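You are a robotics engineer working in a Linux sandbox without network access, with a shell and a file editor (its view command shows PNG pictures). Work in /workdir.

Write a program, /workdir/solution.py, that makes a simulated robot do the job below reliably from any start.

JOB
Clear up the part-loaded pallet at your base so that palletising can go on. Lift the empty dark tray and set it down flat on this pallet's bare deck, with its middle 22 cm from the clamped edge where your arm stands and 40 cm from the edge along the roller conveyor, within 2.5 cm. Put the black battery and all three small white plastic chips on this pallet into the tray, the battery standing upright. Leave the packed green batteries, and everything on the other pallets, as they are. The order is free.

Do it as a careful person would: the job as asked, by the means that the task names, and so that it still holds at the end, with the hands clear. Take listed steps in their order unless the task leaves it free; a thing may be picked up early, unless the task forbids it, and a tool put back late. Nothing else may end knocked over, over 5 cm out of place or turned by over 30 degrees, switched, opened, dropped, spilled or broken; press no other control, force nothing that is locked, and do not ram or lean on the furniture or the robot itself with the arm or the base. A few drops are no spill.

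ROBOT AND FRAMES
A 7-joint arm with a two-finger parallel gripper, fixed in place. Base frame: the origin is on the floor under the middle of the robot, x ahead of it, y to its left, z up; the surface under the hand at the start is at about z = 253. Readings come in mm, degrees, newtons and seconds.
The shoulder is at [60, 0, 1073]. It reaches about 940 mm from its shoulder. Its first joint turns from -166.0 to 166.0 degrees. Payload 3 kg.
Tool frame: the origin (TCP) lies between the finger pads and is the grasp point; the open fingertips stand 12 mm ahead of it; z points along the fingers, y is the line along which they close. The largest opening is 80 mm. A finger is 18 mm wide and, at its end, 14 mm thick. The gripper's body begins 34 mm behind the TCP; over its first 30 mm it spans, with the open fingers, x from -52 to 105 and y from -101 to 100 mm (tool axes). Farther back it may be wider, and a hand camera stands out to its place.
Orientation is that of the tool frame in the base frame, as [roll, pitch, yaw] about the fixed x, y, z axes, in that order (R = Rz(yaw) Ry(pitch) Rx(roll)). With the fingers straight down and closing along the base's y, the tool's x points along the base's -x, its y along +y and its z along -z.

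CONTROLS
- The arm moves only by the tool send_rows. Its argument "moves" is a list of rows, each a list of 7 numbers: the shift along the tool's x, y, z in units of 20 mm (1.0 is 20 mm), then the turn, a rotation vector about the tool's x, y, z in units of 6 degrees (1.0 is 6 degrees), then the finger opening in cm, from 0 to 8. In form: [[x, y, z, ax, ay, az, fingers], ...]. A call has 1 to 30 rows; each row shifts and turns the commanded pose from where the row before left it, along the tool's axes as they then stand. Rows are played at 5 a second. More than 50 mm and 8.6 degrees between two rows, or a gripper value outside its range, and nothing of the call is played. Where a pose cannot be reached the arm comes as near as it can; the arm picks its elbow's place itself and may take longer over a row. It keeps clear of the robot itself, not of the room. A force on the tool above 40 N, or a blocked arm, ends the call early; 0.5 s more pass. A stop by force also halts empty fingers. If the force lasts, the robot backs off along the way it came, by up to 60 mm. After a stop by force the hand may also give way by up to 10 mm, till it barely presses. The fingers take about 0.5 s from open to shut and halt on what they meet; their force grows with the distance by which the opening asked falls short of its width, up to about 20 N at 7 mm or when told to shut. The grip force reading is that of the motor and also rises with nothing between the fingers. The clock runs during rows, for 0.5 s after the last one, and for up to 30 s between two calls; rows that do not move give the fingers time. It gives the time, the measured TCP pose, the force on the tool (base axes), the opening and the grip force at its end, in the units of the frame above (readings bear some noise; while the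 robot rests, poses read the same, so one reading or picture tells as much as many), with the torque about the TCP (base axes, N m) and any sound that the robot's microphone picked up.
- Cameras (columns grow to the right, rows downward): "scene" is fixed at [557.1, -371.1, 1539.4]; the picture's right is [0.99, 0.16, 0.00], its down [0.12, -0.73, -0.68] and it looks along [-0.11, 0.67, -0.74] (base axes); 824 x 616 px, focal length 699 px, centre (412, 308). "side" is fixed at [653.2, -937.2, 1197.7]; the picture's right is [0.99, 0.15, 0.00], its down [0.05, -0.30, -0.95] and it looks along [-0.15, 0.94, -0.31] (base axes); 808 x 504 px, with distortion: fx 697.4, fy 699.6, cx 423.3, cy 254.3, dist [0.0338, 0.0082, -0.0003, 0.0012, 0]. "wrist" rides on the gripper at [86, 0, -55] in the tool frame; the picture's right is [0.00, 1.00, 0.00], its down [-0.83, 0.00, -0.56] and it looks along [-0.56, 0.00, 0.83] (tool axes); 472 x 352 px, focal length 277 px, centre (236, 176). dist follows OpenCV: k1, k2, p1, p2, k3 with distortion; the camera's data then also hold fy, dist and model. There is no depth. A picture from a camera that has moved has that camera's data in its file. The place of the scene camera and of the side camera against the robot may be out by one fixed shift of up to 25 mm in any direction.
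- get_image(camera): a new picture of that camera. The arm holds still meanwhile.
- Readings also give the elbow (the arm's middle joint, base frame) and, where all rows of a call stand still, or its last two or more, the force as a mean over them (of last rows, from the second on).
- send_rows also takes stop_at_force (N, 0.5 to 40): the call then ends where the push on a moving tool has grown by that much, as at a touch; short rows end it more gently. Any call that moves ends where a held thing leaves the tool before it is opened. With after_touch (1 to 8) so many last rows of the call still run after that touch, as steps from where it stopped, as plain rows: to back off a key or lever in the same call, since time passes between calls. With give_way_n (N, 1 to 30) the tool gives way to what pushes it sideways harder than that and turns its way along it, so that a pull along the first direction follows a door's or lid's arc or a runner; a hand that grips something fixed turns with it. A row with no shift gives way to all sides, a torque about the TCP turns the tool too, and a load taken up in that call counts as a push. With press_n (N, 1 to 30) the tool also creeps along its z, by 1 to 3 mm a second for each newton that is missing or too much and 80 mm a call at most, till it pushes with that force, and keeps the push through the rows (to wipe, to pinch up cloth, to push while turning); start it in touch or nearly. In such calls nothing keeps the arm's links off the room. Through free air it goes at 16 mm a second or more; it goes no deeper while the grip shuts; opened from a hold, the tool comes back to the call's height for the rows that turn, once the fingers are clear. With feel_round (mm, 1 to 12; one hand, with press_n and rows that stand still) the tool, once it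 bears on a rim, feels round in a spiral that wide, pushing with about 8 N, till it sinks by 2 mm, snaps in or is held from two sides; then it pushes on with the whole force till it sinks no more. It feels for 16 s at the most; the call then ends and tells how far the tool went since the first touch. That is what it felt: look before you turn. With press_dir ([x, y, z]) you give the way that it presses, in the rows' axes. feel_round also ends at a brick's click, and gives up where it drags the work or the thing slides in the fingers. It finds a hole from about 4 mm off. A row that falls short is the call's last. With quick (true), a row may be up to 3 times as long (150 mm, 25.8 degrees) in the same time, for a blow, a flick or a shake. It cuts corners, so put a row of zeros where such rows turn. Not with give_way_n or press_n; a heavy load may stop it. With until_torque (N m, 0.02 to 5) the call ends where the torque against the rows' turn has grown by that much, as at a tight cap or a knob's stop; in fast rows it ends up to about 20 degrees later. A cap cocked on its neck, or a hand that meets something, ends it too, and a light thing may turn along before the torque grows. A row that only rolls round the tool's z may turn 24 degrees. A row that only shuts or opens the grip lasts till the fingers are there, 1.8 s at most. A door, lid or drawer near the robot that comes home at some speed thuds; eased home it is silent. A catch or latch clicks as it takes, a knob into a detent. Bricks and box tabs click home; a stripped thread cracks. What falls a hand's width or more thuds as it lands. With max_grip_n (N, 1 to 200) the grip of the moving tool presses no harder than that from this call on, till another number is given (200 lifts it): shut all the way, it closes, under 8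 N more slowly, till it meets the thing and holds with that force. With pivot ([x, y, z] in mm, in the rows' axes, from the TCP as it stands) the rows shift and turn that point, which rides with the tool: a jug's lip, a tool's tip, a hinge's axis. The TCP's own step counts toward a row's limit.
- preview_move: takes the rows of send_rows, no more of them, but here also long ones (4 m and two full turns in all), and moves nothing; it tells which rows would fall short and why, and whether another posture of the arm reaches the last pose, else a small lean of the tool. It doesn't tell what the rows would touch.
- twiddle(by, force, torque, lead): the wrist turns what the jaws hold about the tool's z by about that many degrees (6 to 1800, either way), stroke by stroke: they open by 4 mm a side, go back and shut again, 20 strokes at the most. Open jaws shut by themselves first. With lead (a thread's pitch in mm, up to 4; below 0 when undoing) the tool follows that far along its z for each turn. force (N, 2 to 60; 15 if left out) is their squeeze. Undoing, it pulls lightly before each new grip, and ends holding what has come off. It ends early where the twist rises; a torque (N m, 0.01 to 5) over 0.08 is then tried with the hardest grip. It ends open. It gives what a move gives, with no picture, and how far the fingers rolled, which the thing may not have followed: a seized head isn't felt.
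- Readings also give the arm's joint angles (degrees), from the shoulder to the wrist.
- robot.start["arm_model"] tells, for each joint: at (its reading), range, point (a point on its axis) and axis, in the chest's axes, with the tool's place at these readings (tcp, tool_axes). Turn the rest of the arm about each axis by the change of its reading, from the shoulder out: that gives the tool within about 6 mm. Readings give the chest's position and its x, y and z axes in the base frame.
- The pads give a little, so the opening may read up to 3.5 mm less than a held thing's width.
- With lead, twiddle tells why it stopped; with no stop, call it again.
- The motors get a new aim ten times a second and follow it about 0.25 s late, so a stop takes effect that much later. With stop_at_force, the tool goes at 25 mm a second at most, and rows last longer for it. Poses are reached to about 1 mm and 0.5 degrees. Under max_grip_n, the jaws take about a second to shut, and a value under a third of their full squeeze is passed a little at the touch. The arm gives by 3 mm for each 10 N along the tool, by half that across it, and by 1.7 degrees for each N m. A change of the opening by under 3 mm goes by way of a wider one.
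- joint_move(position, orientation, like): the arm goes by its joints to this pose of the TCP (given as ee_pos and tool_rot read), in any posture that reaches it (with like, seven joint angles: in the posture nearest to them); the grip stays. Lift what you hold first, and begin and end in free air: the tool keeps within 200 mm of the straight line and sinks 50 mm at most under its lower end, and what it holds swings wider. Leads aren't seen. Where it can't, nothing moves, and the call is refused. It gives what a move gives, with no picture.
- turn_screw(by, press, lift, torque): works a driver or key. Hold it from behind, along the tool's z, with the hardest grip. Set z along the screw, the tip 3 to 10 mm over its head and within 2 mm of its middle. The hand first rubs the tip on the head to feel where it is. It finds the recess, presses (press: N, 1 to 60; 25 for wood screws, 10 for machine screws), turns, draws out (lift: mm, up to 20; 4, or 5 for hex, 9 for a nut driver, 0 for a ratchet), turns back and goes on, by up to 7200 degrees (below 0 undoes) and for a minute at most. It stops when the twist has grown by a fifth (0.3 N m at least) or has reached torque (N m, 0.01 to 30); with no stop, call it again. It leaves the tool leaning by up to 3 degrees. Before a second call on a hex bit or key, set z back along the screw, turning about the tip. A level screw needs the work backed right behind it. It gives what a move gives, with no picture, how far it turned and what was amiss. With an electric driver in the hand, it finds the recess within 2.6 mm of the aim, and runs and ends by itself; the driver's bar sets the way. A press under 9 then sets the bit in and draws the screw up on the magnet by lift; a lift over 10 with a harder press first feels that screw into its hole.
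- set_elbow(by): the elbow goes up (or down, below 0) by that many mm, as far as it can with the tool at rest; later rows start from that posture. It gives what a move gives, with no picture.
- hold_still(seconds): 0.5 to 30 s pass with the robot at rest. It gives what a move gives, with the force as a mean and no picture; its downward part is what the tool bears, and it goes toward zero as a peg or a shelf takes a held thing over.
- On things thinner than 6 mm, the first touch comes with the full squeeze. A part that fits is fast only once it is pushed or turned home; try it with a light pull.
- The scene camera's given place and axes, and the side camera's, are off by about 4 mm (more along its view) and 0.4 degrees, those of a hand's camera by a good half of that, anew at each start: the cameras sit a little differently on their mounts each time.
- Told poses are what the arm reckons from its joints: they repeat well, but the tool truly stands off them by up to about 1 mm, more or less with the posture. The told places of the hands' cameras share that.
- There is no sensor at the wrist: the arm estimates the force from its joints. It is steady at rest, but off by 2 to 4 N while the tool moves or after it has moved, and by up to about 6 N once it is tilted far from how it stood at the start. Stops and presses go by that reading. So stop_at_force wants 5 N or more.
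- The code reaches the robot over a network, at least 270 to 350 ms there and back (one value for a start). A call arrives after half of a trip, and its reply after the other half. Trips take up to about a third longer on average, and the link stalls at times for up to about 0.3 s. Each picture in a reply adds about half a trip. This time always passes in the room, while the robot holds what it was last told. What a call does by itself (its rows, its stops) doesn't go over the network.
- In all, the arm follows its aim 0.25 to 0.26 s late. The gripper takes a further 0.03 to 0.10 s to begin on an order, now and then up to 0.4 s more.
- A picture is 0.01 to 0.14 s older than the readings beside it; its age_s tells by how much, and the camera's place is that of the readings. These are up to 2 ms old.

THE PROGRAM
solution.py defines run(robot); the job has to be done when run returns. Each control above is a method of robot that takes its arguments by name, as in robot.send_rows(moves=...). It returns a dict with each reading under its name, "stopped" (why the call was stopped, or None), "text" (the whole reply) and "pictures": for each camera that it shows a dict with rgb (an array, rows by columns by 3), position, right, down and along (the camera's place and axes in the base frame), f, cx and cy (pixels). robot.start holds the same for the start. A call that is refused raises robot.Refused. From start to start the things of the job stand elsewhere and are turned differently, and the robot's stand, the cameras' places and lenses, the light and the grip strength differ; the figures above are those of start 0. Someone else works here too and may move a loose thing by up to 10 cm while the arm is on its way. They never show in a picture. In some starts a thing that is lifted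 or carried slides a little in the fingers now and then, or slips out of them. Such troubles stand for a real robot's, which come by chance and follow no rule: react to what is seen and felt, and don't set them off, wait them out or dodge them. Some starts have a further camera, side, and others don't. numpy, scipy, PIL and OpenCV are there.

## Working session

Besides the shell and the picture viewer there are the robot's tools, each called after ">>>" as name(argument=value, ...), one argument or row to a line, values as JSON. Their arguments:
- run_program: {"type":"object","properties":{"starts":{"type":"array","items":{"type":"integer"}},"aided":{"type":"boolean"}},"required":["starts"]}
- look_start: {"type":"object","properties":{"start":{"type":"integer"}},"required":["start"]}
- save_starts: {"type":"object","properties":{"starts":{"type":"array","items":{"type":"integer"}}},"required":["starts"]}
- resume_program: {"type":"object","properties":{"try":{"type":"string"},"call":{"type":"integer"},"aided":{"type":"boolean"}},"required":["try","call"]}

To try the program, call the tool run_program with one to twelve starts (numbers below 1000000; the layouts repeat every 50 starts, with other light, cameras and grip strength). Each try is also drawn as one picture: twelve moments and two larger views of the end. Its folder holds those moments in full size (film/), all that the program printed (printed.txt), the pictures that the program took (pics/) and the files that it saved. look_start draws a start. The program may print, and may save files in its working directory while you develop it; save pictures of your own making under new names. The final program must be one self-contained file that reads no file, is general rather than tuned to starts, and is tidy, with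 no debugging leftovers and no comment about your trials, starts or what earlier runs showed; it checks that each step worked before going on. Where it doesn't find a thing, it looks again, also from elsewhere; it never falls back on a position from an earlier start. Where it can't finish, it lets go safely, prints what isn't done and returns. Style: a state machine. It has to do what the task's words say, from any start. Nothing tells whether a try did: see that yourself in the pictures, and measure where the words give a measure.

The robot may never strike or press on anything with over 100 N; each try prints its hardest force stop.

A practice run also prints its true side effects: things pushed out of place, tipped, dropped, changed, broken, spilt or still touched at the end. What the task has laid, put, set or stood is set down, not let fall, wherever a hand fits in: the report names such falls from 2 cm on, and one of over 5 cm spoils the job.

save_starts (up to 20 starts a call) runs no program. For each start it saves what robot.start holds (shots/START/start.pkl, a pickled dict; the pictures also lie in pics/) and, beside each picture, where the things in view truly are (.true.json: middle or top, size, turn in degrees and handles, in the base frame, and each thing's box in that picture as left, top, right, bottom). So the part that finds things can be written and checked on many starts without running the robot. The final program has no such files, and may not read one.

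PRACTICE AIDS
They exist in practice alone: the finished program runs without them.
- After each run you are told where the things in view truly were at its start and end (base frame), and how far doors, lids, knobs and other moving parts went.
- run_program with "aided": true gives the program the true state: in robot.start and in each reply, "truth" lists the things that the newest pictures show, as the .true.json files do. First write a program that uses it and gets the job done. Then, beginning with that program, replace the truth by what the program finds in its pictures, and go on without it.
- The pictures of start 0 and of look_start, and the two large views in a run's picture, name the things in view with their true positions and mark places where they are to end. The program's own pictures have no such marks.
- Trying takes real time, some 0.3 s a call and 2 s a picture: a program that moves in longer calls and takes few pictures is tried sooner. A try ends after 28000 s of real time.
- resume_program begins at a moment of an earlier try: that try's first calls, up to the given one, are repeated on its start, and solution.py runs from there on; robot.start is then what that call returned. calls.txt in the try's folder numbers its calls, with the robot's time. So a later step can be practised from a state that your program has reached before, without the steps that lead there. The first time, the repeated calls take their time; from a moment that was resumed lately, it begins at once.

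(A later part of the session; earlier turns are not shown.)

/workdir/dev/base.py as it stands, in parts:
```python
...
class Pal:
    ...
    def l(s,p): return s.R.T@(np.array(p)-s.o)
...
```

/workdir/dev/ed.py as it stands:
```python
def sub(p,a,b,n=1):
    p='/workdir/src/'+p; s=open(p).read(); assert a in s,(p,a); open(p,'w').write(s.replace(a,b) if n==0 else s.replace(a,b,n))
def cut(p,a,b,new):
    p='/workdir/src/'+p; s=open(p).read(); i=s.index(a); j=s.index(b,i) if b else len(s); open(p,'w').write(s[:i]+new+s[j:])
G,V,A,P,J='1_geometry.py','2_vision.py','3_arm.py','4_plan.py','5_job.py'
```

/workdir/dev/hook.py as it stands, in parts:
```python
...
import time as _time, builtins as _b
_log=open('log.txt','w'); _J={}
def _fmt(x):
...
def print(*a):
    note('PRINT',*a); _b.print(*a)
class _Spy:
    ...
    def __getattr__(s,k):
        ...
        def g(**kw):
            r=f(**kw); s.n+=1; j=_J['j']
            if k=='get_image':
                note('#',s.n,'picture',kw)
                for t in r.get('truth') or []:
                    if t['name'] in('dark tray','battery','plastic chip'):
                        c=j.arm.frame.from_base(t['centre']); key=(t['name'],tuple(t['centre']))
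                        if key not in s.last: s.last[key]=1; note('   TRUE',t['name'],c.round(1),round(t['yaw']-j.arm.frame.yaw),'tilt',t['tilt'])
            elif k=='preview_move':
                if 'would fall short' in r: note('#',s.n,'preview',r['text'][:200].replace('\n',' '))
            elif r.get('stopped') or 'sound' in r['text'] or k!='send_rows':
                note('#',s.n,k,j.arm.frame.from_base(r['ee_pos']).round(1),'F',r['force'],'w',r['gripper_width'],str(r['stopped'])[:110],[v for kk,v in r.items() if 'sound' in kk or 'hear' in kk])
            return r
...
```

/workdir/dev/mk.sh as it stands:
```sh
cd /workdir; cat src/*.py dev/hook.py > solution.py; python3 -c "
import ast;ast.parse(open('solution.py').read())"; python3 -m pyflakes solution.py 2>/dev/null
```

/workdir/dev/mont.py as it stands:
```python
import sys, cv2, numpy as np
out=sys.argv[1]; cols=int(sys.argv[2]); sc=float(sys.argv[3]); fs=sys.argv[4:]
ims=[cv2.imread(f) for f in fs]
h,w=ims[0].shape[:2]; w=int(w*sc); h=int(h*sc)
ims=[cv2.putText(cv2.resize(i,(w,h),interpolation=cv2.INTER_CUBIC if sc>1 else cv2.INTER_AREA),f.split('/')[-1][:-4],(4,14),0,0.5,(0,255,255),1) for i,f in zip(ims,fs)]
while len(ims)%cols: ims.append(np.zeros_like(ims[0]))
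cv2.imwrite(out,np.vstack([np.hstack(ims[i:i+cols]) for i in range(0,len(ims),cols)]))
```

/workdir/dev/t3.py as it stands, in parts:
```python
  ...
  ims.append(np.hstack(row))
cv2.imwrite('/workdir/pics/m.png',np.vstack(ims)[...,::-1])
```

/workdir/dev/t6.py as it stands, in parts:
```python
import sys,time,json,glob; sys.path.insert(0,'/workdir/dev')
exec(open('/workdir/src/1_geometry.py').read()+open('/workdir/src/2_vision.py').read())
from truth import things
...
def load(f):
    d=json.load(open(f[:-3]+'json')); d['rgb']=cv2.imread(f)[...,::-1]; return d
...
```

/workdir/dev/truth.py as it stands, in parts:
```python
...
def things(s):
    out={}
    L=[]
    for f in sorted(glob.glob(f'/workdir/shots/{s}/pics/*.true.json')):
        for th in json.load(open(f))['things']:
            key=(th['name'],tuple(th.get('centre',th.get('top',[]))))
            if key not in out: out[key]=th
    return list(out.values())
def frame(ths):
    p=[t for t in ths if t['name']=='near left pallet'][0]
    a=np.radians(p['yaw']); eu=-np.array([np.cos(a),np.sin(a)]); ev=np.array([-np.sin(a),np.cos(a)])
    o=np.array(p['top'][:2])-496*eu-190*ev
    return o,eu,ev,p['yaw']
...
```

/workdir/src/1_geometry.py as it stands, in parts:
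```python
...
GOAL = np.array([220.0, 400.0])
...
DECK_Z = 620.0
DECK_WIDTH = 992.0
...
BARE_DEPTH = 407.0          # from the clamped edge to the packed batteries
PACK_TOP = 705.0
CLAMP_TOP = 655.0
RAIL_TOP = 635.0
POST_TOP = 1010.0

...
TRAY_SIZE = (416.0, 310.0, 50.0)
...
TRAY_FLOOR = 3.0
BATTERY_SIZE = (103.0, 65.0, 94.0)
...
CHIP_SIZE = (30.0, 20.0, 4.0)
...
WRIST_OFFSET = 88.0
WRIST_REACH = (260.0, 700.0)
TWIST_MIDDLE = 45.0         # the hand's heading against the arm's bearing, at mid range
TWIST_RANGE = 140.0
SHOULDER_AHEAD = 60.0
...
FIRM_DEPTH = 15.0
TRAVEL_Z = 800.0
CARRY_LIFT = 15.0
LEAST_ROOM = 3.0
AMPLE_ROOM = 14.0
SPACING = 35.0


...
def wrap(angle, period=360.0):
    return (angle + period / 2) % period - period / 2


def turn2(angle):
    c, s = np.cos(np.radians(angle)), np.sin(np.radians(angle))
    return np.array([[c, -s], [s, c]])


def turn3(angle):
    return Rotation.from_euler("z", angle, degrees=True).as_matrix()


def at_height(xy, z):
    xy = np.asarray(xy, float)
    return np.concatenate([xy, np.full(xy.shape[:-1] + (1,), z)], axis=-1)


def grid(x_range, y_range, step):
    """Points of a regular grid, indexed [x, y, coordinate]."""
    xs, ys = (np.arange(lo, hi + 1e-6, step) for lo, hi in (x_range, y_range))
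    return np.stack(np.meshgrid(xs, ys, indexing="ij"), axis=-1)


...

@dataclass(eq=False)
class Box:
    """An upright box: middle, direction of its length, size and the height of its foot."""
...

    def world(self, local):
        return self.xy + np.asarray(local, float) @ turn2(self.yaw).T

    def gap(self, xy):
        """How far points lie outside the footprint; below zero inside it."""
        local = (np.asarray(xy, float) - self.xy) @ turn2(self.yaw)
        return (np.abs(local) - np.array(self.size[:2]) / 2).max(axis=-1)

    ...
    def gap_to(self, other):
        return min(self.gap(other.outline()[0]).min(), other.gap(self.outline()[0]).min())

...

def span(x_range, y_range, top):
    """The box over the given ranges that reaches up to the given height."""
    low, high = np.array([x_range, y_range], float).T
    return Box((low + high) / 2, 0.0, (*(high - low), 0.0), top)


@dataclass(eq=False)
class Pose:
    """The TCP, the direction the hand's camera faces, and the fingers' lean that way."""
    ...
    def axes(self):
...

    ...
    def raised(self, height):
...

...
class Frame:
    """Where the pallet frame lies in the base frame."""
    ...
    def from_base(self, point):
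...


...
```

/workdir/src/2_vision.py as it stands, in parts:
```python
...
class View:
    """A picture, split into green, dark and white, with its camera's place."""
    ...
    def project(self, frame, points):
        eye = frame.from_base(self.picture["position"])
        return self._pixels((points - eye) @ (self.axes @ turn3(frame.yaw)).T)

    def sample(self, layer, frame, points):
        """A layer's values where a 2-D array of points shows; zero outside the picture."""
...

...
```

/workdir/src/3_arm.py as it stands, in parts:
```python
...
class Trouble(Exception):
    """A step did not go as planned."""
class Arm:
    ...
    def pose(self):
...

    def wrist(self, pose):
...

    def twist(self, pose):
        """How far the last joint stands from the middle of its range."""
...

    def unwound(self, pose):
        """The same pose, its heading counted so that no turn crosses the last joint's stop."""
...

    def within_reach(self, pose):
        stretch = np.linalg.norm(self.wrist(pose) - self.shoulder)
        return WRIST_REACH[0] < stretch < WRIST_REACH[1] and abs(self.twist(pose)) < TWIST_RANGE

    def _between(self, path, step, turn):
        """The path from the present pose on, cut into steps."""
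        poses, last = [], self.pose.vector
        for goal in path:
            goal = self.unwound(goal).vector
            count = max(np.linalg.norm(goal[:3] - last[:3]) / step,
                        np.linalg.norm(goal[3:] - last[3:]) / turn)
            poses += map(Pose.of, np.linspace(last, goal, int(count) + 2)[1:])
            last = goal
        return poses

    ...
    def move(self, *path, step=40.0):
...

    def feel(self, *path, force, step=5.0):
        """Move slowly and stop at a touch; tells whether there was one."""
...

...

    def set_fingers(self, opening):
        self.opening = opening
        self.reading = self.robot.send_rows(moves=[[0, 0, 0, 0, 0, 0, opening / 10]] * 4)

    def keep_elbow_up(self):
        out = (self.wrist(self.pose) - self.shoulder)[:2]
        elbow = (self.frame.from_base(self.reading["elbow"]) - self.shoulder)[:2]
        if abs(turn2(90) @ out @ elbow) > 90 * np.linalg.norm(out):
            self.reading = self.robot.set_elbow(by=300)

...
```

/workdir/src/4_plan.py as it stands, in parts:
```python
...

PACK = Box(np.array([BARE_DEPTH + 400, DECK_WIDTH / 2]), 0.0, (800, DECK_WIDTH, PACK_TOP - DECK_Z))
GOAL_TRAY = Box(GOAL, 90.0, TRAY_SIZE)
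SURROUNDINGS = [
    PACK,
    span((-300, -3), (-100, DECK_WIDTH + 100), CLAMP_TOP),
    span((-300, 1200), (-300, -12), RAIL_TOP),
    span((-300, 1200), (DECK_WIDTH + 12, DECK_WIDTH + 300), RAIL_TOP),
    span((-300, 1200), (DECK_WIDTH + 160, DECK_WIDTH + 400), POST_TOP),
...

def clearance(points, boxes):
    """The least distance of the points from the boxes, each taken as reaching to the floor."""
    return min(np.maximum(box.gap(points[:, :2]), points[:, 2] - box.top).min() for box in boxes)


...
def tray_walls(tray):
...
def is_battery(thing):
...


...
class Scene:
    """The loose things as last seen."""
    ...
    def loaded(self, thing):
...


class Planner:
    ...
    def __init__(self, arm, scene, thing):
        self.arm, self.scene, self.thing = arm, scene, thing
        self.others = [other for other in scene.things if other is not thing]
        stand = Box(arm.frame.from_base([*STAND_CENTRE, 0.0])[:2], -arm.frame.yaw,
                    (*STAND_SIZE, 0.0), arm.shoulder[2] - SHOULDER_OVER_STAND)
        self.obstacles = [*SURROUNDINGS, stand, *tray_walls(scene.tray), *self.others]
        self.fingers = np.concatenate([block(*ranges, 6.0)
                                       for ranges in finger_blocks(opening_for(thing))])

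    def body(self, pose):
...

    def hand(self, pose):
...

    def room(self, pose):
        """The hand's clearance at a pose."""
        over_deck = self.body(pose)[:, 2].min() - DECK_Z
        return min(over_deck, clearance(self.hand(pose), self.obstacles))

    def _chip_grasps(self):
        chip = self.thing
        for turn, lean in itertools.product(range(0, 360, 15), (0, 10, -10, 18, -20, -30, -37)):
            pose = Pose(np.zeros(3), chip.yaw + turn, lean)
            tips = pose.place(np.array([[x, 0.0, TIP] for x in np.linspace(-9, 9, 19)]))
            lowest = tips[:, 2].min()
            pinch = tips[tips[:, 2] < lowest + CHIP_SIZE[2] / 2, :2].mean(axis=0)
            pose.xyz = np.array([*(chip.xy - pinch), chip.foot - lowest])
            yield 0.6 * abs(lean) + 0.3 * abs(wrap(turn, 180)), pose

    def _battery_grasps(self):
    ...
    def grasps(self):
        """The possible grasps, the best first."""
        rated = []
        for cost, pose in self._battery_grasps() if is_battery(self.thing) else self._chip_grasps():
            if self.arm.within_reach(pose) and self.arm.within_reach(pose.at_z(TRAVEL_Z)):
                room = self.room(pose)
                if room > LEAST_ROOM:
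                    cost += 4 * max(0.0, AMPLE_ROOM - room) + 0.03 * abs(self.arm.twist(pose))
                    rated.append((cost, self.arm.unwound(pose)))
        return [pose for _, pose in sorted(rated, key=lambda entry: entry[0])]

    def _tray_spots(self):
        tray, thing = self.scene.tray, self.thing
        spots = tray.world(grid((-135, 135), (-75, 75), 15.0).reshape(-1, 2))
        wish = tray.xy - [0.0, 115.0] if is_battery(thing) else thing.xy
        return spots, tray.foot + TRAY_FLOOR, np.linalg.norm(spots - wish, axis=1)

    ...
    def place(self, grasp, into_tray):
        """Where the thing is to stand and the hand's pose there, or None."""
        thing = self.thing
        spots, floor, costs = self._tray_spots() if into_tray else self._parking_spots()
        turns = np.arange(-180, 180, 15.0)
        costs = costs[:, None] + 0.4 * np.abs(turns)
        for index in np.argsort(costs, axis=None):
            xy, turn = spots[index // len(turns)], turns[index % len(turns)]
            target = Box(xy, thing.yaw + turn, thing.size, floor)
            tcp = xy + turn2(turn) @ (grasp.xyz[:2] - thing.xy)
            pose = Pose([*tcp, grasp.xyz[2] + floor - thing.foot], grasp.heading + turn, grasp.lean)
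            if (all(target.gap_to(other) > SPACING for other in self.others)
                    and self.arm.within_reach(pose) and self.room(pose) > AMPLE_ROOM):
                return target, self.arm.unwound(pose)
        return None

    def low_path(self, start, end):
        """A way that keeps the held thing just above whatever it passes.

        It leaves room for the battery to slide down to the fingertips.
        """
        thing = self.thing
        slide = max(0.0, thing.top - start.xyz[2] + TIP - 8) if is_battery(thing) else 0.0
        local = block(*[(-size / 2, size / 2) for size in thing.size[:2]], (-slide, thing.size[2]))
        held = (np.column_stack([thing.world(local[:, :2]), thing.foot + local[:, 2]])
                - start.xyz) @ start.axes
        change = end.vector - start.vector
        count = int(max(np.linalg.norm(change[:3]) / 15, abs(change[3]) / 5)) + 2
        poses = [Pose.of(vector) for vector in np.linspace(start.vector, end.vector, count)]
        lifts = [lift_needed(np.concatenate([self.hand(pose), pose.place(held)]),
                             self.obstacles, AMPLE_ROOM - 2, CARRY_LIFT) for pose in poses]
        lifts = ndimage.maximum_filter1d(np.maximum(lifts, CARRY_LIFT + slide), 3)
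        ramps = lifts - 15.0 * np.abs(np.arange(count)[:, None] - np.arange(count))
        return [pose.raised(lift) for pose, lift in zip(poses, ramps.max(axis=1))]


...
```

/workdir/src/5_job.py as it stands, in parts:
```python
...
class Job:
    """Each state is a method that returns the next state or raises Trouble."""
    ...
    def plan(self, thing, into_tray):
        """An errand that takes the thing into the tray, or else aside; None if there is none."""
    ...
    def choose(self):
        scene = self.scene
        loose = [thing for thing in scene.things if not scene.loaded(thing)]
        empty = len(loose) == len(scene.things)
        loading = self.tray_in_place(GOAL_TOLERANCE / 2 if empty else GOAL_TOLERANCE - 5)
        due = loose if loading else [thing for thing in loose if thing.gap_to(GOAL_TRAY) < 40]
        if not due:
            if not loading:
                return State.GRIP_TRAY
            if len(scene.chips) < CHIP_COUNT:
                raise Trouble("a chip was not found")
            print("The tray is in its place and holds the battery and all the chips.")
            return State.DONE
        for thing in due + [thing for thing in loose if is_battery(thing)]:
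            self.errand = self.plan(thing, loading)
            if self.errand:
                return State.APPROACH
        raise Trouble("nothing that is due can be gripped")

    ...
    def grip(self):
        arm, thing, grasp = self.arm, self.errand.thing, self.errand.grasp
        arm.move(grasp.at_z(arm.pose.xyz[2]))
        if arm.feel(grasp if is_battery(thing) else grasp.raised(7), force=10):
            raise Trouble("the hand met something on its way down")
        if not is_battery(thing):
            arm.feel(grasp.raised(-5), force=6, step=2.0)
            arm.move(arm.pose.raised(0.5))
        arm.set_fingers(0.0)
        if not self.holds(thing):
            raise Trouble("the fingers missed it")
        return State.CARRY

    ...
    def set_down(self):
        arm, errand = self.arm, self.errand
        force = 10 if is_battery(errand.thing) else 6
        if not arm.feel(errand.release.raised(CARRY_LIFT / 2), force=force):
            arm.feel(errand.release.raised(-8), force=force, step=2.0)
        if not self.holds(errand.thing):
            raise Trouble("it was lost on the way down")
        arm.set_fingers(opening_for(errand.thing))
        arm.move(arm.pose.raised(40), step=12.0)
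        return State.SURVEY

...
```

```bash
cd /workdir; python3 - <<'E'
import sys; sys.path.insert(0,'dev')
from ed import *
sub(P,'''            yield 0.6 * abs(lean) + 0.3 * abs(wrap(turn, 180)), pose
''','''            # A chip squirts out of a pinch on its ends, and of a skew pinch by leaning fingers.
            skew = abs(wrap(turn, 180))
            yield 0.8 * abs(lean) + skew * (0.2 + 0.03 * abs(lean)) + max(0, skew - 45), pose
''')
sub(P,'range(0, 360, 15), (0, 10, -10, 18, -20, -30, -37)','range(0, 360, 10), (0, 10, -10, 18, -20, -30, -37)')
sub(P,'cost += 4 * max(0.0, AMPLE_ROOM - room)','cost += 4 * max(0.0, GOOD_ROOM - room)')
sub(P,'self.room(pose) > AMPLE_ROOM','self.room(pose) > GOOD_ROOM + 4')
sub(P,'AMPLE_ROOM - 2, CARRY_LIFT','GOOD_ROOM, CARRY_LIFT')
sub(G,'AMPLE_ROOM = 14.0','GOOD_ROOM = 10.0')
sub(G,'TRAVEL_Z =','CHIP_SQUEEZE = 6.0\nFULL_SQUEEZE = 200.0\nTRAVEL_Z =')
cut(A,'    def set_fingers','    def keep_elbow_up','''    def set_fingers(self, opening, squeeze=FULL_SQUEEZE):
        self.opening = opening
        self.reading = self.robot.send_rows(moves=[[0, 0, 0, 0, 0, 0, opening / 10]] * 4,
                                            max_grip_n=squeeze)

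''')
sub(J,'''        if arm.feel(grasp if is_battery(thing) else grasp.raised(7), force=10):
            raise Trouble("the hand met something on its way down")
        if not is_battery(thing):
            arm.feel(grasp.raised(-5), force=6, step=2.0)
            arm.move(arm.pose.raised(0.5))
        arm.set_fingers(0.0)
''','''        if arm.feel(grasp if is_battery(thing) else grasp.raised(6), force=10):
            raise Trouble("the hand met something on its way down")
        if is_battery(thing):
            arm.set_fingers(0.0)
        else:
            arm.feel(grasp.raised(-5), force=6, step=1.0)
            arm.set_fingers(0.0, CHIP_SQUEEZE)
''')
sub(J,'''        force = 10 if is_battery(errand.thing) else 6
        if not arm.feel(errand.release.raised(CARRY_LIFT / 2), force=force):
            arm.feel(errand.release.raised(-8), force=force, step=2.0)
''','''        if is_battery(errand.thing):
            arm.feel(errand.release.raised(-8), force=10, step=2.0)
        else:
            arm.feel(errand.release.raised(2), force=8, step=3.0)
''')
s=open('dev/hook.py').read()
s=s.replace('''            if k=='get_image':
                note('#',s.n,'picture',kw)
                for t in r.get('truth') or []:
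                    if t['name'] in('dark tray','battery','plastic chip'):
                        c=j.arm.frame.from_base(t['centre']); key=(t['name'],tuple(t['centre']))
                        if key not in s.last: s.last[key]=1; note('   TRUE',t['name'],c.round(1),round(t['yaw']-j.arm.frame.yaw),'tilt',t['tilt'])
''','''            for t in r.get('truth') or []:
                if t['name'] in('dark tray','battery','plastic chip'):
                    c=j.arm.frame.from_base(t['centre']); key=(t['name'],tuple(t['centre']))
                    if key not in s.last: s.last[key]=1; note('   TRUE',t['name'],c.round(1),round(t['yaw']-j.arm.frame.yaw),'tilt',t['tilt'],'tcp',j.arm.frame.from_base(r.get('ee_pos',j.arm.reading['ee_pos'])).round(),'w',r.get('gripper_width'))
            if k=='get_image':
                note('#',s.n,'picture',kw)
''')
s=s.replace("_log=open(","np.set_printoptions(suppress=True)\n_log=open(")
open('dev/hook.py','w').write(s)
E
cat > dev/t7.py <<'E'
import sys,time,pickle,glob; sys.path.insert(0,'/workdir/dev')
exec(''.join(open(f).read() for f in sorted(glob.glob('/workdir/src/*.py'))))
from truth import things
from base import Pal
def note(*a): pass
class R: 
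    class Refused(Exception): pass
    def preview_move(s,moves): return {}
for s in range(38):
    ths=things(s); Pl=Pal(ths); r=R(); r.start=pickle.load(open(f'/workdir/shots/{s}/start.pkl','rb')); j=Job(r); f=j.arm.frame=Frame(Pl.o[:2],Pl.yaw)
    B=lambda n,size,foot=620.:[Box(f.from_base(t['centre'])[:2],t['yaw']-f.yaw,size,foot) for t in ths if t['name']==n]
    sc=j.scene=Scene(B('dark tray',TRAY_SIZE,705.)[0],B('battery',BATTERY_SIZE)[0],B('plastic chip',CHIP_SIZE)); out=f'{s:2d} '; t0=time.time()
    def do(th,load):
        global out
        e=j.plan(th,load); n='B' if is_battery(th) else 'c'
        if e is None: out+=f'{n}{th.xy.round()}NONE! '; return False
        skew=abs(wrap(e.grasp.heading-th.yaw,180)); room=e.planner.room(e.grasp); path=e.planner.low_path(e.grasp,e.release); top=max(p.xyz[2] for p in path)-e.grasp.xyz[2]
        odd=e.grasp.lean or skew>1 or room<10 or (n=='B' and e.grasp.xyz[2]>689) or (n=='c' and top>70)
        out+=n+('>' if sc.loaded(e.target) else 'p')+(f'({th.xy[0]:.0f},{th.xy[1]:.0f} l{e.grasp.lean} s{skew:.0f} r{room:.0f} z{e.grasp.xyz[2]:.0f} up{top:.0f}) ' if odd else ' ')
        th.xy,th.yaw,th.foot=e.target.xy,e.target.yaw,e.target.foot; return True
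    for th in sc.things:
        if th.gap_to(GOAL_TRAY)<40: do(th,False)
    sc.tray=Box(GOAL,90.,TRAY_SIZE)
    for th in sc.things:
        for k in range(3):
            if not sc.loaded(th) and not do(th,True): break
    print(out,f'{time.time()-t0:.0f}s')
E
python3 dev/t7.py
```

```text
 0 Bp cp(42,584 l18 s10 r9 z634 up109) cp B> c>(220,700 l0 s30 r12 z632 up65) c>(180,100 l0 s40 r10 z632 up112) c>(201,984 l0 s20 r6 z632 up65)  5s
 1 cp B> c>(337,891 l0 s50 r7 z632 up65) c>(180,100 l0 s30 r12 z632 up112) c>  4s
 2 cp cp B> c>(180,700 l0 s10 r11 z632 up65) c>(140,100 l0 s0 r12 z632 up112) c>  6s
 3 cp cp B> c> c>(200,100 l0 s50 r12 z632 up112) c>  5s
 4 cp cp B> c> c>(160,700 l0 s50 r10 z632 up65) c>  4s
 5 cp B> c>(39,769 l0 s40 r11 z632 up65) c>(100,100 l0 s40 r11 z632 up112) c>(149,967 l0 s20 r15 z632 up65)  5s
 6 Bp cp cp B> c>(300,700 l0 s40 r9 z632 up65) c>(100,100 l0 s50 r11 z632 up112) c>(331,897 l0 s70 r21 z632 up65)  5s
 7 cp cp B> c> c>(240,100 l0 s0 r11 z632 up112) c>(55,971 l0 s0 r8 z632 up65)  6s
 8 Bp cp B> c> c>(120,100 l0 s30 r12 z632 up112) c>(211,982 l0 s20 r7 z632 up65)  4s
 9 cp B> c> c>(220,100 l0 s50 r12 z632 up112) c>(340,793 l0 s20 r11 z632 up65)  4s
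10 cp(316,500 l0 s60 r11 z632 up15) cp B>(44,748 l-15 s0 r25 z697 up86) c>(300,700 l0 s40 r9 z632 up65) c>(260,100 l0 s0 r12 z632 up112) c>  4s
11 cp B[ 52. 809.]NONE! c[ 33. 698.]NONE! c> c>(379,914 l-30 s50 r10 z635 up91)  2s
12 cp B> c>(320,753 l0 s20 r23 z632 up65) c>(160,100 l0 s40 r12 z632 up112) c>(263,955 l0 s40 r11 z632 up65)  4s
13 cp cp(23,378 l0 s70 r7 z632 up30) B> c>(160,700 l0 s40 r12 z632 up65) c>(100,100 l0 s0 r11 z632 up112) c>  4s
14 cp B> c>(313,816 l0 s50 r14 z632 up65) c>(220,100 l0 s0 r10 z632 up112) c>  4s
15 cp cp B> c> c>(160,100 l0 s0 r12 z632 up112) c>(336,915 l0 s60 r15 z632 up65)  4s
16 cp cp B> c>(280,700 l0 s10 r12 z632 up65) c>(100,100 l0 s40 r11 z632 up112) c>(103,972 l0 s40 r10 z632 up65)  5s
17 cp(324,526 l0 s10 r20 z632 up15) cp B> c>(300,700 l0 s30 r7 z632 up65) c> c>  5s
18 Bp cp B> c>(348,714 l-30 s0 r13 z635 up67) c>(100,700 l0 s10 r11 z632 up65) c>  6s
19 cp(62,507 l-10 s0 r12 z633 up15) cp B> c>(100,700 l0 s10 r12 z632 up65) c> c>  5s
20 cp cp B> c>(220,700 l0 s10 r12 z632 up65) c> c>  5s
21 Bp cp B> c> c> c>  4s
22 Bp cp cp B> c>(280,700 l0 s40 r12 z632 up65) c>(120,100 l0 s0 r22 z632 up112) c>  5s
23 cp cp B> c>(100,700 l0 s50 r11 z632 up65) c>(120,100 l0 s0 r20 z632 up112) c>  5s
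24 Bp cp cp B> c>(300,700 l0 s30 r7 z632 up65) c> c>  5s
25 cp(358,627 l18 s80 r8 z634 up84) cp B> c> c>(220,100 l0 s0 r20 z632 up112) c>(74,975 l0 s20 r11 z632 up65)  5s
26 cp cp B> c> c>(120,100 l0 s0 r12 z632 up112) c>  5s
27 cp cp B> c>(220,700 l0 s10 r12 z632 up65) c> c>  4s
28 cp(350,582 l18 s50 r12 z634 up15) cp Bp(341,804 l0 s0 r8 z705 up28) B> c> c>(120,100 l0 s40 r12 z632 up112) c>  5s
29 cp cp B> c>(200,700 l0 s20 r12 z632 up65) c>(160,100 l0 s40 r12 z632 up112) c>  5s
30 cp cp B> c> c>(100,100 l0 s10 r11 z632 up112) c>  5s
31 Bp cp B> c> c> c[356. 982.]NONE!  4s
32 Bp cp(90,521 l0 s0 r11 z632 up109) cp B> c> c>(200,100 l0 s0 r11 z632 up112) c>(362,958 l-37 s0 r4 z635 up89)  6s
33 Bp cp(54,486 l0 s30 r11 z632 up15) B> c>(27,863 l0 s60 r11 z632 up65) c> c>(338,842 l0 s20 r13 z632 up65)  3s
34 cp B> c>(240,700 l0 s20 r12 z632 up65) c> c>(278,981 l0 s50 r7 z632 up65)  4s
35 Bp cp B> c> c>(100,100 l0 s10 r12 z632 up112) c>  5s
36 Bp cp(39,399 l0 s50 r11 z632 up15) B> c>(359,832 l-37 s0 r11 z635 up71) c>(100,100 l0 s0 r11 z632 up112) c>  4s
37 cp Bp(45,754 l-30 s0 r35 z705 up28) B> c>(246,705 l0 s10 r12 z632 up65) c>(280,100 l0 s0 r10 z632 up112) c>(257,978 l0 s60 r5 z632 up65)  3s
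```

```bash
cd /workdir; cat > dev/t8.py <<'E'
import sys,time,json,glob; sys.path.insert(0,'/workdir/dev')
exec(open('/workdir/src/1_geometry.py').read()+open('/workdir/src/2_vision.py').read())
from truth import things
from base import Pal
def load(f):
    d=json.load(open(f[:-3]+'json')); d['rgb']=cv2.imread(f)[...,::-1]; return d
P=Pal(things(0)); f=Frame(P.o[:2],P.yaw)
vs=[View(load(fn),60) for fn in sorted(glob.glob('/workdir/runs/010_start0/pics/*wrist.png'))[1:]]
keep=[]
for v in vs:
    e=f.from_base(v.picture['position'])
    if all(np.linalg.norm(e-k[0])>30 for k in keep): keep.append((e,v))
print([k[0].round().tolist() for k in keep])
# plane sweep: colour disagreement between views for a cross-section
def section(kind,fixed,rng):
    zs=np.arange(700,500,-1.); us=np.arange(*rng,1.); out=np.zeros((len(zs),len(us)))
    for t in fixed:
        U,Z=np.meshgrid(us,zs); pts=np.stack([np.full_like(U,t),U,Z] if kind=='y' else [U,np.full_like(U,t),Z],-1)
        S=[v.sample(np.asarray(v.picture['rgb'],np.float32),f,pts) for e,v in keep]; W=[(v.sample(v.seen,f,pts)>.9)&((pts-e)@(v.axes[2]@turn3(f.yaw))>20) for e,v in keep]
        S=np.array(S); W=np.array(W)[...,None]; m=(S*W).sum(0)/np.maximum(W.sum(0),1)
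        out+=np.where(W.sum(0)[...,0]>=2,(np.abs(S-m)*W).sum((0,-1))/np.maximum(W.sum(0)[...,0],1),150)
    im=cv2.resize(np.clip(out/len(fixed)*2.5,0,255).astype('u1'),None,fx=3,fy=3); im=cv2.cvtColor(im,cv2.COLOR_GRAY2BGR)
    for z in range(520,700,20): cv2.putText(im,str(z),(0,(700-z)*3+4),0,.4,(0,255,255) if z!=620 else (0,0,255))
    for u in range(rng[0]+20,rng[1],20): cv2.putText(im,str(u),((u-rng[0])*3-12,590),0,.4,(0,255,255))
    return im
cv2.imwrite('/workdir/pics/m.png',np.hstack([section('y',range(100,330,10),(950,1110)),section('y',range(120,330,10),(-130,30)),section('x',range(800,870,5),(-130,30))]))
E
python3 dev/t8.py
```

```text
[[98.0, 767.0, 1144.0], [119.0, 286.0, 1144.0], [118.0, 518.0, 1143.0], [327.0, 527.0, 1085.0], [122.0, 561.0, 828.0], [171.0, 537.0, 828.0], [-17.0, 593.0, 783.0], [87.0, 232.0, 757.0], [252.0, 899.0, 1051.0], [-32.0, 897.0, 1028.0], [222.0, 397.0, 1052.0], [46.0, 148.0, 1045.0], [411.0, 439.0, 968.0], [174.0, 653.0, 827.0], [212.0, 893.0, 756.0], [141.0, 26.0, 756.0]]
```

View /workdir/pics/m.png

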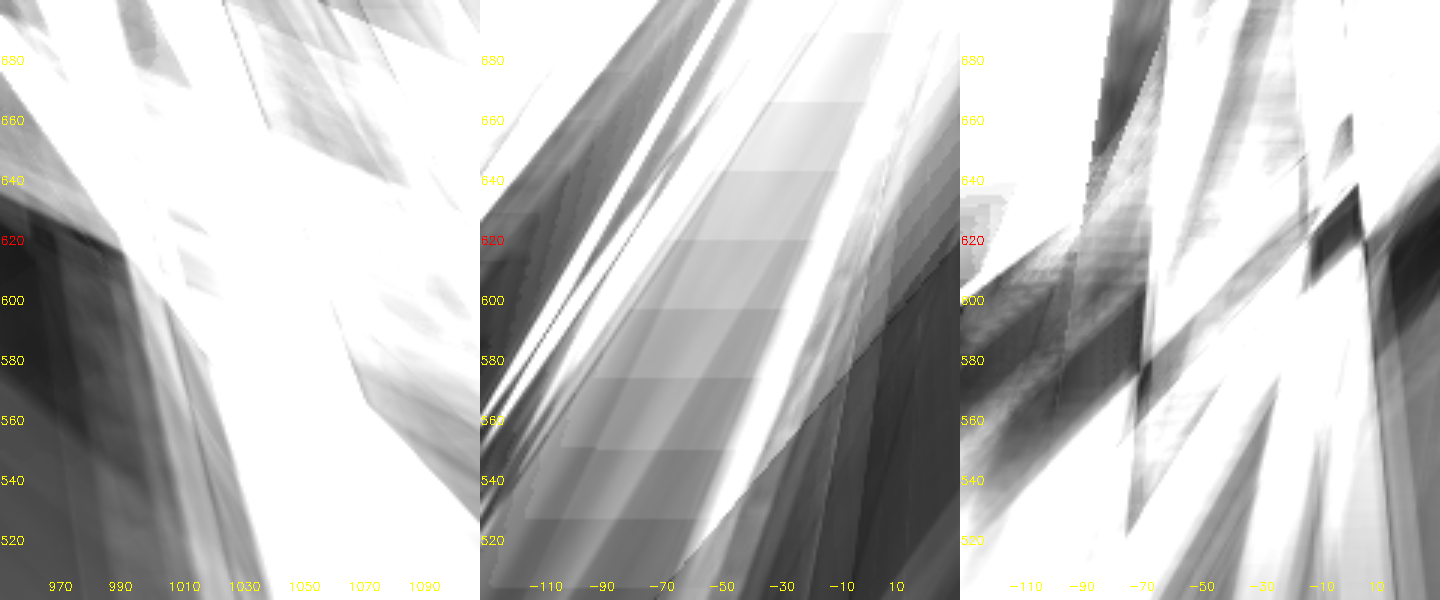

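```bash
cd /workdir; ls runs/010_start1/film; python3 dev/mont.py pics/m.png 2 1.0 $(ls runs/010_start1/film/*.png | sed -n '1p;12p')
```

```text
00_0s.png
01_20s.png
02_38s.png
03_57s.png
04_78s.png
05_98s.png
06_128s.png
07_159s.png
08_194s.png
09_229s.png
10_272s.png
11_302s.png
```

View /workdir/pics/m.png

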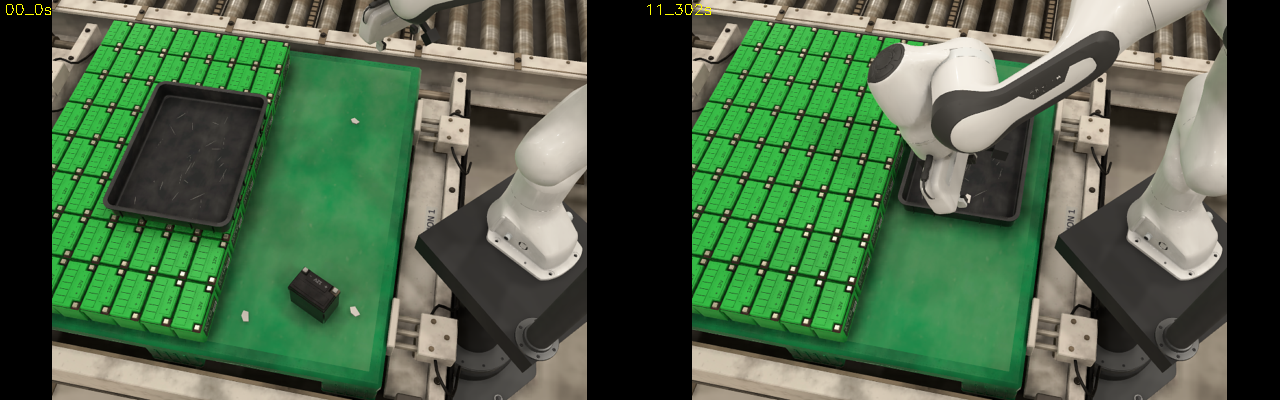

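```bash
cd /workdir; python3 - <<'E'
import sys; sys.path.insert(0,'dev')
from truth import things
from base import Pal
import numpy as np
P=Pal(things(0))
for p in [(485,565),(566,484),(404,646),(647,403),(323,727),(728,322),(47,344),(500,-108)]: print(P.l([*p,0]).round(),end=' ')
print([t for t in things(0) if 'green' in t['name']][:1])
E
cat > dev/t9.py <<'E'
exec(open('/workdir/dev/t8.py').read().split('# plane')[0])
ims=[]
for z in (700,620):
  for k in (0,8,1):
    e,v=keep[k]; im=v.sample(np.asarray(v.picture['rgb']),f,at_height(grid((330,560),(800,1060) if k!=1 else (-60,200),.5),z)).copy()
    y0=800 if k!=1 else -60
    for y in range(y0+20,y0+260,40): cv2.putText(im,str(y),((y-y0)*2-10,14),0,.4,(255,255,0)); cv2.line(im,((y-y0)*2,16),((y-y0)*2,460),(255,0,0))
    for x in (400,420): cv2.line(im,(0,(x-330)*2),(520,(x-330)*2),(255,0,0))
    ims.append(im[...,::-1])
cv2.imwrite('/workdir/pics/m.png',np.hstack(ims[:3]))
E
python3 dev/t9.py >/dev/null
```

```text
[442. 686.   0.] [442. 572.   0.] [442. 801.   0.] [442. 457.   0.] [442. 915.   0.] [442. 343.   0.] [-24. 840.   0.] [-23. 200.   0.] [{'name': 'light green battery', 'centre': [566.0, 484.0, 662.0], 'size': [112.0, 69.0, 85.0], 'yaw': -45.0, 'tilt': 0, 'foot_top_z': [620.0, 705.0], 'box': [463, 261, 512, 331]}]
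```

View /workdir/pics/m.png

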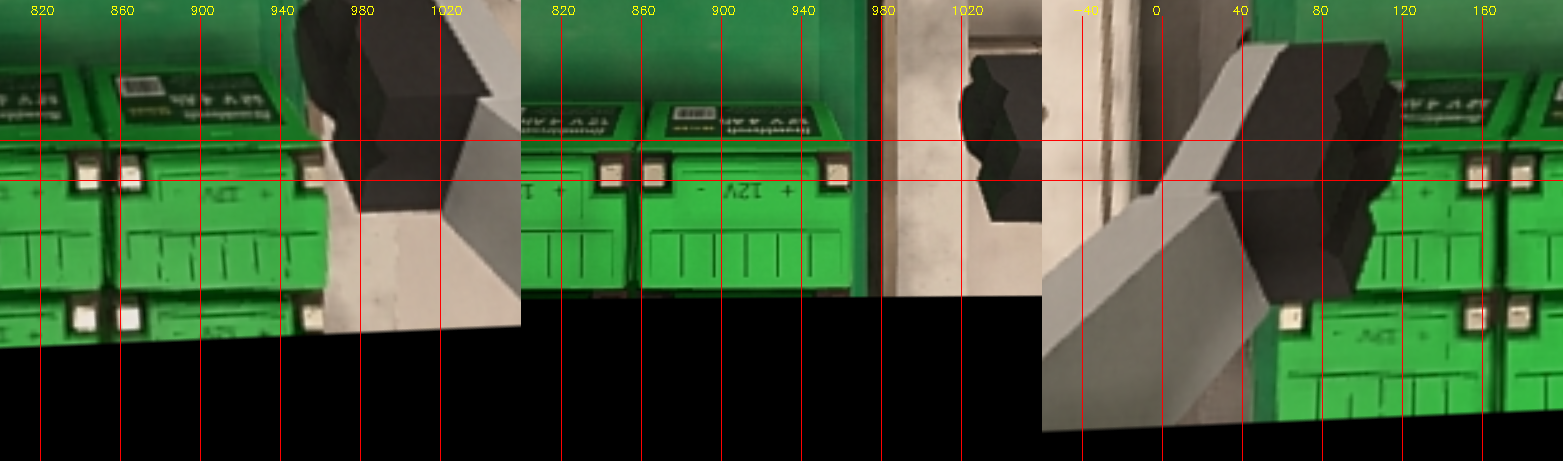

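```bash
cd /workdir; python3 - <<'E'
import sys; sys.path.insert(0,'dev')
from ed import *
sub(G,'CLAMP_TOP = 655.0\nRAIL_TOP = 635.0\n','PACK_SPAN = (55.0, 975.0)\nCLAMP_TOP = 642.0\nCLAMPS_AT = (200.0, 840.0)\n')
sub(G,'WRIST_REACH = (260.0, 700.0)','WRIST_REACH = (225.0, 705.0)')
sub(G,'TWIST_RANGE = 140.0','TWIST_RANGE = 150.0')
sub(G,'SPACING = 35.0\n','')
cut(G,'def span','@dataclass(eq=False)\nclass Pose','''def span(x_range, y_range, top):
    """The box over the given ranges that reaches from the deck up to the given height."""
    low, high = np.array([x_range, y_range], float).T
    return Box((low + high) / 2, 0.0, (*(high - low), top - DECK_Z))


''')
cut(P,'PACK = Box','def clearance','''PACK = span((BARE_DEPTH, 1200), PACK_SPAN, PACK_TOP)
POST = span((0, 400), (DECK_WIDTH + 160, DECK_WIDTH + 400), POST_TOP)
CLAMPS = [span((-160, 0), (y - 70, y + 70), CLAMP_TOP) for y in CLAMPS_AT]
GOAL_TRAY = Box(GOAL, 90.0, TRAY_SIZE)


''')
sub(P,'''        self.obstacles = [*SURROUNDINGS, stand, *tray_walls(scene.tray), *self.others]
''','''        self.chips = [other for other in self.others if not is_battery(other)]
        self.obstacles = [PACK, POST, *CLAMPS, stand, *tray_walls(scene.tray),
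                          *filter(is_battery, self.others)]
''')
sub(P,'''        over_deck = self.body(pose)[:, 2].min() - DECK_Z
        return min(over_deck, clearance(self.hand(pose), self.obstacles))
''','''        over_deck = self.body(pose)[:, 2].min() - DECK_Z
        from_chips = clearance(pose.place(self.fingers), self.chips) + GOOD_ROOM / 2
        return min(over_deck, from_chips, clearance(self.hand(pose), [*self.obstacles, *also]))
''')
sub(P,'''    def room(self, pose):
        """The hand's clearance at a pose."""''','''    def room(self, pose, also=()):
        """The hand's clearance at a pose; it may come closer to chips than to the rest."""''')
sub(P,'''    return min(np.maximum(box.gap(points[:, :2]), points[:, 2] - box.top).min() for box in boxes)
''','''    return min((np.maximum(box.gap(points[:, :2]), points[:, 2] - box.top).min() for box in boxes),
               default=np.inf)
''')
sub(P,'self.obstacles, GOOD_ROOM, CARRY_LIFT','self.obstacles + self.chips, GOOD_ROOM, CARRY_LIFT')
sub(P,'0.03 * abs(self.arm.twist(pose))','8 * (self.arm.twist(pose) / TWIST_RANGE) ** 4')
cut(P,'    def _tray_spots','    def low_path','''    def _way_to(self, spots):
        """The length of the way to each spot; one that passes the battery counts as longer."""
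        ways = spots - self.thing.xy
        lengths = np.linalg.norm(ways, axis=1)
        if is_battery(self.thing):
            return lengths
        along = self.thing.xy + np.linspace(0, 1, 21)[:, None, None] * ways
        return lengths + 4 * np.maximum(0, 110 - self.scene.battery.gap(along).min(axis=0))

    def _tray_spots(self):
        """The battery belongs in the tray's middle, the chips at its ends."""
        scene = self.scene
        local = grid((-150, 150), (-75, 75), 15.0).reshape(-1, 2)
        if is_battery(self.thing):
            return scene.tray.world(local), 5 * np.linalg.norm(local, axis=1)
        if not scene.loaded(scene.battery):
            local = local[np.abs(local[:, 0]) > 100]
        return scene.tray.world(local), self._way_to(scene.tray.world(local))

    def _parking_spots(self):
        spots = grid((100, 300), (70, DECK_WIDTH - 80), 20.0).reshape(-1, 2)
        apart = 75 + self.thing.size[0] / 2
        free = (GOAL_TRAY.gap(spots) > apart) & (self.scene.tray.gap(spots) > apart)
        spots = spots[free & (np.linalg.norm(spots - self.thing.xy, axis=1) > 50)]
        return spots, self._way_to(spots)

    def place(self, grasp, into_tray):
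        """Where the thing is to stand and the hand's pose there, or None."""
        thing = self.thing
        spots, costs = self._tray_spots() if into_tray else self._parking_spots()
        floor = self.scene.tray.foot + TRAY_FLOOR if into_tray else DECK_Z
        spacing, to_come = (20, []) if into_tray else (45, tray_walls(GOAL_TRAY))
        turns = np.arange(-180, 180, 15.0)
        costs = costs[:, None] + 0.4 * np.abs(turns)
        for index in np.argsort(costs, axis=None):
            xy, turn = spots[index // len(turns)], turns[index % len(turns)]
            target = Box(xy, thing.yaw + turn, thing.size, floor)
            tcp = xy + turn2(turn) @ (grasp.xyz[:2] - thing.xy)
            pose = Pose([*tcp, grasp.xyz[2] + floor - thing.foot], grasp.heading + turn, grasp.lean)
            if (all(target.gap_to(other) > spacing for other in self.others)
                    and self.arm.within_reach(pose, margin=15)
                    and self.room(pose, to_come) > GOOD_ROOM + (2 if into_tray else 10)):
                return target, self.arm.unwound(pose)
        return None

''')
cut(A,'    def within_reach','    def _between','''    def within_reach(self, pose, margin=0.0):
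        stretch = np.linalg.norm(self.wrist(pose) - self.shoulder)
        return (WRIST_REACH[0] + margin < stretch < WRIST_REACH[1] - margin
                and abs(self.twist(pose)) < TWIST_RANGE - margin)

''')
sub(J,'''        due = loose if loading else [thing for thing in loose if thing.gap_to(GOAL_TRAY) < 40]
''','''        if loading:
            due = sorted(loose, key=lambda thing: scene.tray.gap(thing.xy))
        else:
            due = [thing for thing in loose if thing.gap_to(GOAL_TRAY) < 40]
''')
s=open('dev/t7.py').read()
s=s.replace("    for th in sc.things:\n        for k in range(3):","    for th in sorted(sc.things,key=lambda t:sc.tray.gap(t.xy)):\n        for k in range(3):").replace('skew>1 ','skew>25 ')
open('dev/t7.py','w').write(s)
E
python3 dev/t7.py
```

```text
 0 Bp cp(42,584 l10 s0 r20 z633 up15) cp c> c> B> c>  5s
 1 cp c> B> c> cp(337,891 l0 s50 r7 z632 up15) cp cp  19s
 2 cp cp c> c> c>(182,910 l18 s50 r4 z634 up104) B>  5s
 3 cp cp c> c> c> B>  4s
 4 cp cp c> c> B> cp cp cp  22s
 5 cp c> c>(39,769 l10 s0 r7 z633 up65) B> cp cp cp  20s
 6 Bp cp cp c> c> B> c>(331,897 l0 s70 r21 z632 up65)  6s
 7 cp cp c> c> B> c>  5s
 8 Bp cp c> c> B> cp cp cp  19s
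 9 cp c> c>(340,793 l10 s10 r9 z633 up65) B> c>  4s
10 cp(316,500 l0 s60 r11 z632 up15) cp c>(260,710 l0 s40 r10 z632 up65) c> B> cp cp cp  17s
11 cp c>(33,698 l-20 s10 r7 z634 up65) c> Bp(52,809 l0 s0 r6 z712 up21) B> cp(379,914 l-30 s50 r10 z635 up15) c>(300,910 l0 s10 r12 z632 up112)  13s
12 cp c> c> B> c>  6s
13 cp cp c> c> B> cp cp cp  18s
14 cp c> B> c> cp(313,816 l0 s50 r14 z632 up15) cp cp  15s
15 cp cp c> c> B> cp(336,915 l0 s60 r15 z632 up15) cp cp  15s
16 cp cp c> c> B> cp cp cp  19s
17 cp cp B> c> c>(280,810 l0 s0 r38 z632 up112) cp cp cp  18s
18 Bp cp c[348. 714.]NONE! B> c> c>(107,903 l0 s0 r24 z632 up112)  5s
19 cp cp c> c> c>(261,872 l0 s40 r12 z632 up65) B>  3s
20 cp cp c> c> B> cp cp cp  16s
21 Bp cp c> c> B> cp cp cp  20s
22 Bp cp cp c> c> B> cp cp cp  18s
23 cp cp c> c> B> c>  3s
24 Bp cp(310,555 l0 s0 r24 z632 up104) cp c> c> B> cp cp cp  15s
25 cp(358,627 l18 s80 r8 z634 up72) cp c>(140,710 l0 s10 r10 z632 up65) c> B> cp cp cp  17s
26 cp cp c> c> B> cp cp cp  16s
27 cp cp c> c> c> B>  4s
28 cp(350,582 l10 s50 r5 z633 up99) cp c>(180,710 l0 s40 r12 z632 up65) c> c> Bp(341,804 l0 s0 r8 z705 up28) B>  3s
29 cp cp c> c> B> cp cp cp  18s
30 cp cp c> c> B> cp cp cp  16s
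31 Bp cp c> B> c> cp(356,982 l0 s50 r7 z632 up38) cp(300,910 l0 s30 r15 z632 up15) cp  16s
32 Bp cp cp(250,347 l0 s0 r46 z632 up89) c> B> c> cp(362,958 l-30 s10 r10 z635 up91) cp cp  19s
33 Bp cp c> B> c>(338,842 l0 s20 r13 z632 up112) cp(27,863 l0 s60 r11 z632 up15) cp cp  19s
34 cp c> c> B> cp cp cp  14s
35 Bp cp c> B> c> cp cp cp  16s
36 Bp cp c> B> c> cp(359,832 l-37 s0 r11 z635 up15) cp cp  17s
37 cp c> c> B> cp cp cp  15s
```

```bash
cd /workdir; python3 - <<'E'
import sys; sys.path.insert(0,'dev')
from ed import *
sub(G,'''    def world(self, local):''','''    def grown(self, by):
        length, width, height = self.size
        return replace(self, size=(length + 2 * by, width + 2 * by, height + by))

    def world(self, local):''')
sub(G,'LEAST_ROOM =','CHIP_RELEASE = 6.0          # over the tray\'s floor, which keeps the hand off the rim\nLEAST_ROOM =')
cut(P,'''        floor = self.scene.tray.foot + TRAY_FLOOR if into_tray''','    def low_path','''        if into_tray:
            floor, spacing, room = self.scene.tray.foot + TRAY_FLOOR, 15, LEAST_ROOM + 1
            also = [other.grown(GOOD_ROOM) for other in self.others if is_battery(other)]
        else:
            floor, spacing, room = DECK_Z, 45, 2 * GOOD_ROOM
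            also = tray_walls(GOAL_TRAY)
        rise = floor - thing.foot + (0 if is_battery(thing) else CHIP_RELEASE if into_tray else 2)
        turns = np.arange(-180, 180, 22.5)
        costs = costs[:, None] + 0.4 * np.abs(turns)
        for index in np.argsort(costs, axis=None):
            xy, turn = spots[index // len(turns)], turns[index % len(turns)]
            target = Box(xy, thing.yaw + turn, thing.size, floor)
            tcp = xy + turn2(turn) @ (grasp.xyz[:2] - thing.xy)
            pose = Pose([*tcp, grasp.xyz[2] + rise], grasp.heading + turn, grasp.lean)
            if (all(target.gap_to(other) > spacing for other in self.others)
                    and self.arm.within_reach(pose, margin=15) and self.room(pose, also) > room):
                return target, self.arm.unwound(pose)
        return None

''')
sub(P,'local = grid((-150, 150), (-75, 75), 15.0)','local = grid((-160, 160), (-100, 100), 20.0)')
sub(J,'arm.feel(errand.release.raised(2), force=8, step=3.0)','arm.feel(errand.release, force=8, step=3.0)')
E
python3 dev/t7.py; sh dev/mk.sh
```

```text
 0 Bp cp(42,584 l10 s0 r20 z633 up17) cp c> c> B> c>  3s
 1 cp c> B> c> c>(337,891 l0 s50 r7 z632 up65)  2s
 2 cp cp c> c> c>(182,910 l18 s50 r4 z634 up104) B>  3s
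 3 cp cp c> c> c> B>  3s
 4 cp cp c> c> B> c>  3s
 5 cp c> c>(39,769 l10 s0 r7 z633 up66) B> c>  2s
 6 Bp cp cp c> c> B> c>(331,897 l0 s70 r21 z632 up65)  3s
 7 cp cp c> c> B> c>  3s
 8 Bp cp c> c> B> c>  3s
 9 cp c> c>(340,793 l10 s10 r9 z633 up66) B> c>  3s
10 cp(316,500 l0 s60 r11 z632 up17) cp c>(260,710 l0 s40 r10 z632 up66) c> B> c>  3s
11 cp c>(33,698 l-20 s10 r7 z634 up66) c> Bp(52,809 l0 s0 r6 z712 up21) B> cp(379,914 l-30 s50 r10 z635 up17) c>  6s
12 cp c> c> B> c>  2s
13 cp cp c> c> B> c>  3s
14 cp c> B> c> c>(313,816 l0 s50 r14 z632 up65)  3s
15 cp cp c> c> B> c>(336,915 l0 s60 r15 z632 up65)  3s
16 cp cp c> c> B> c>  3s
17 cp cp B> c> c> c>  4s
18 Bp cp c[348. 714.]NONE! B> c> c>  2s
19 cp cp c> c> c>(261,872 l0 s40 r12 z632 up65) B>  3s
20 cp cp c> c> B> c>  3s
21 Bp cp c> c>(193,779 l10 s0 r16 z633 up66) B> c>  3s
22 Bp cp cp c> c> B> c>  3s
23 cp cp c> c> B> c>  3s
24 Bp cp cp c> c> B> c>  3s
25 cp(358,627 l18 s80 r8 z634 up72) cp c> c> B> c>  3s
26 cp cp c> c> B> c>  3s
27 cp cp c> c> c> B>  4s
28 cp(350,582 l10 s50 r5 z633 up99) cp c>(180,710 l0 s40 r10 z632 up66) c> c> Bp(341,804 l0 s0 r8 z705 up28) B>  3s
29 cp cp c> c> B> c>  3s
30 cp cp c> c> B> c>  3s
31 Bp cp c> B> c> c>(356,982 l0 s50 r7 z632 up65)  3s
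32 Bp cp cp(250,347 l0 s0 r46 z632 up89) c> B> c> cp(362,958 l-30 s10 r10 z635 up91) c>  8s
33 Bp cp c> B> c> c>(27,863 l0 s60 r11 z632 up65)  2s
34 cp c> c> B> c>  2s
35 Bp cp c> c>(158,773 l0 s60 r8 z632 up66) B> c>  2s
36 Bp cp c> B> c> c>(359,832 l-37 s0 r11 z635 up65)  3s
37 cp c> c> B> c>  2s
```

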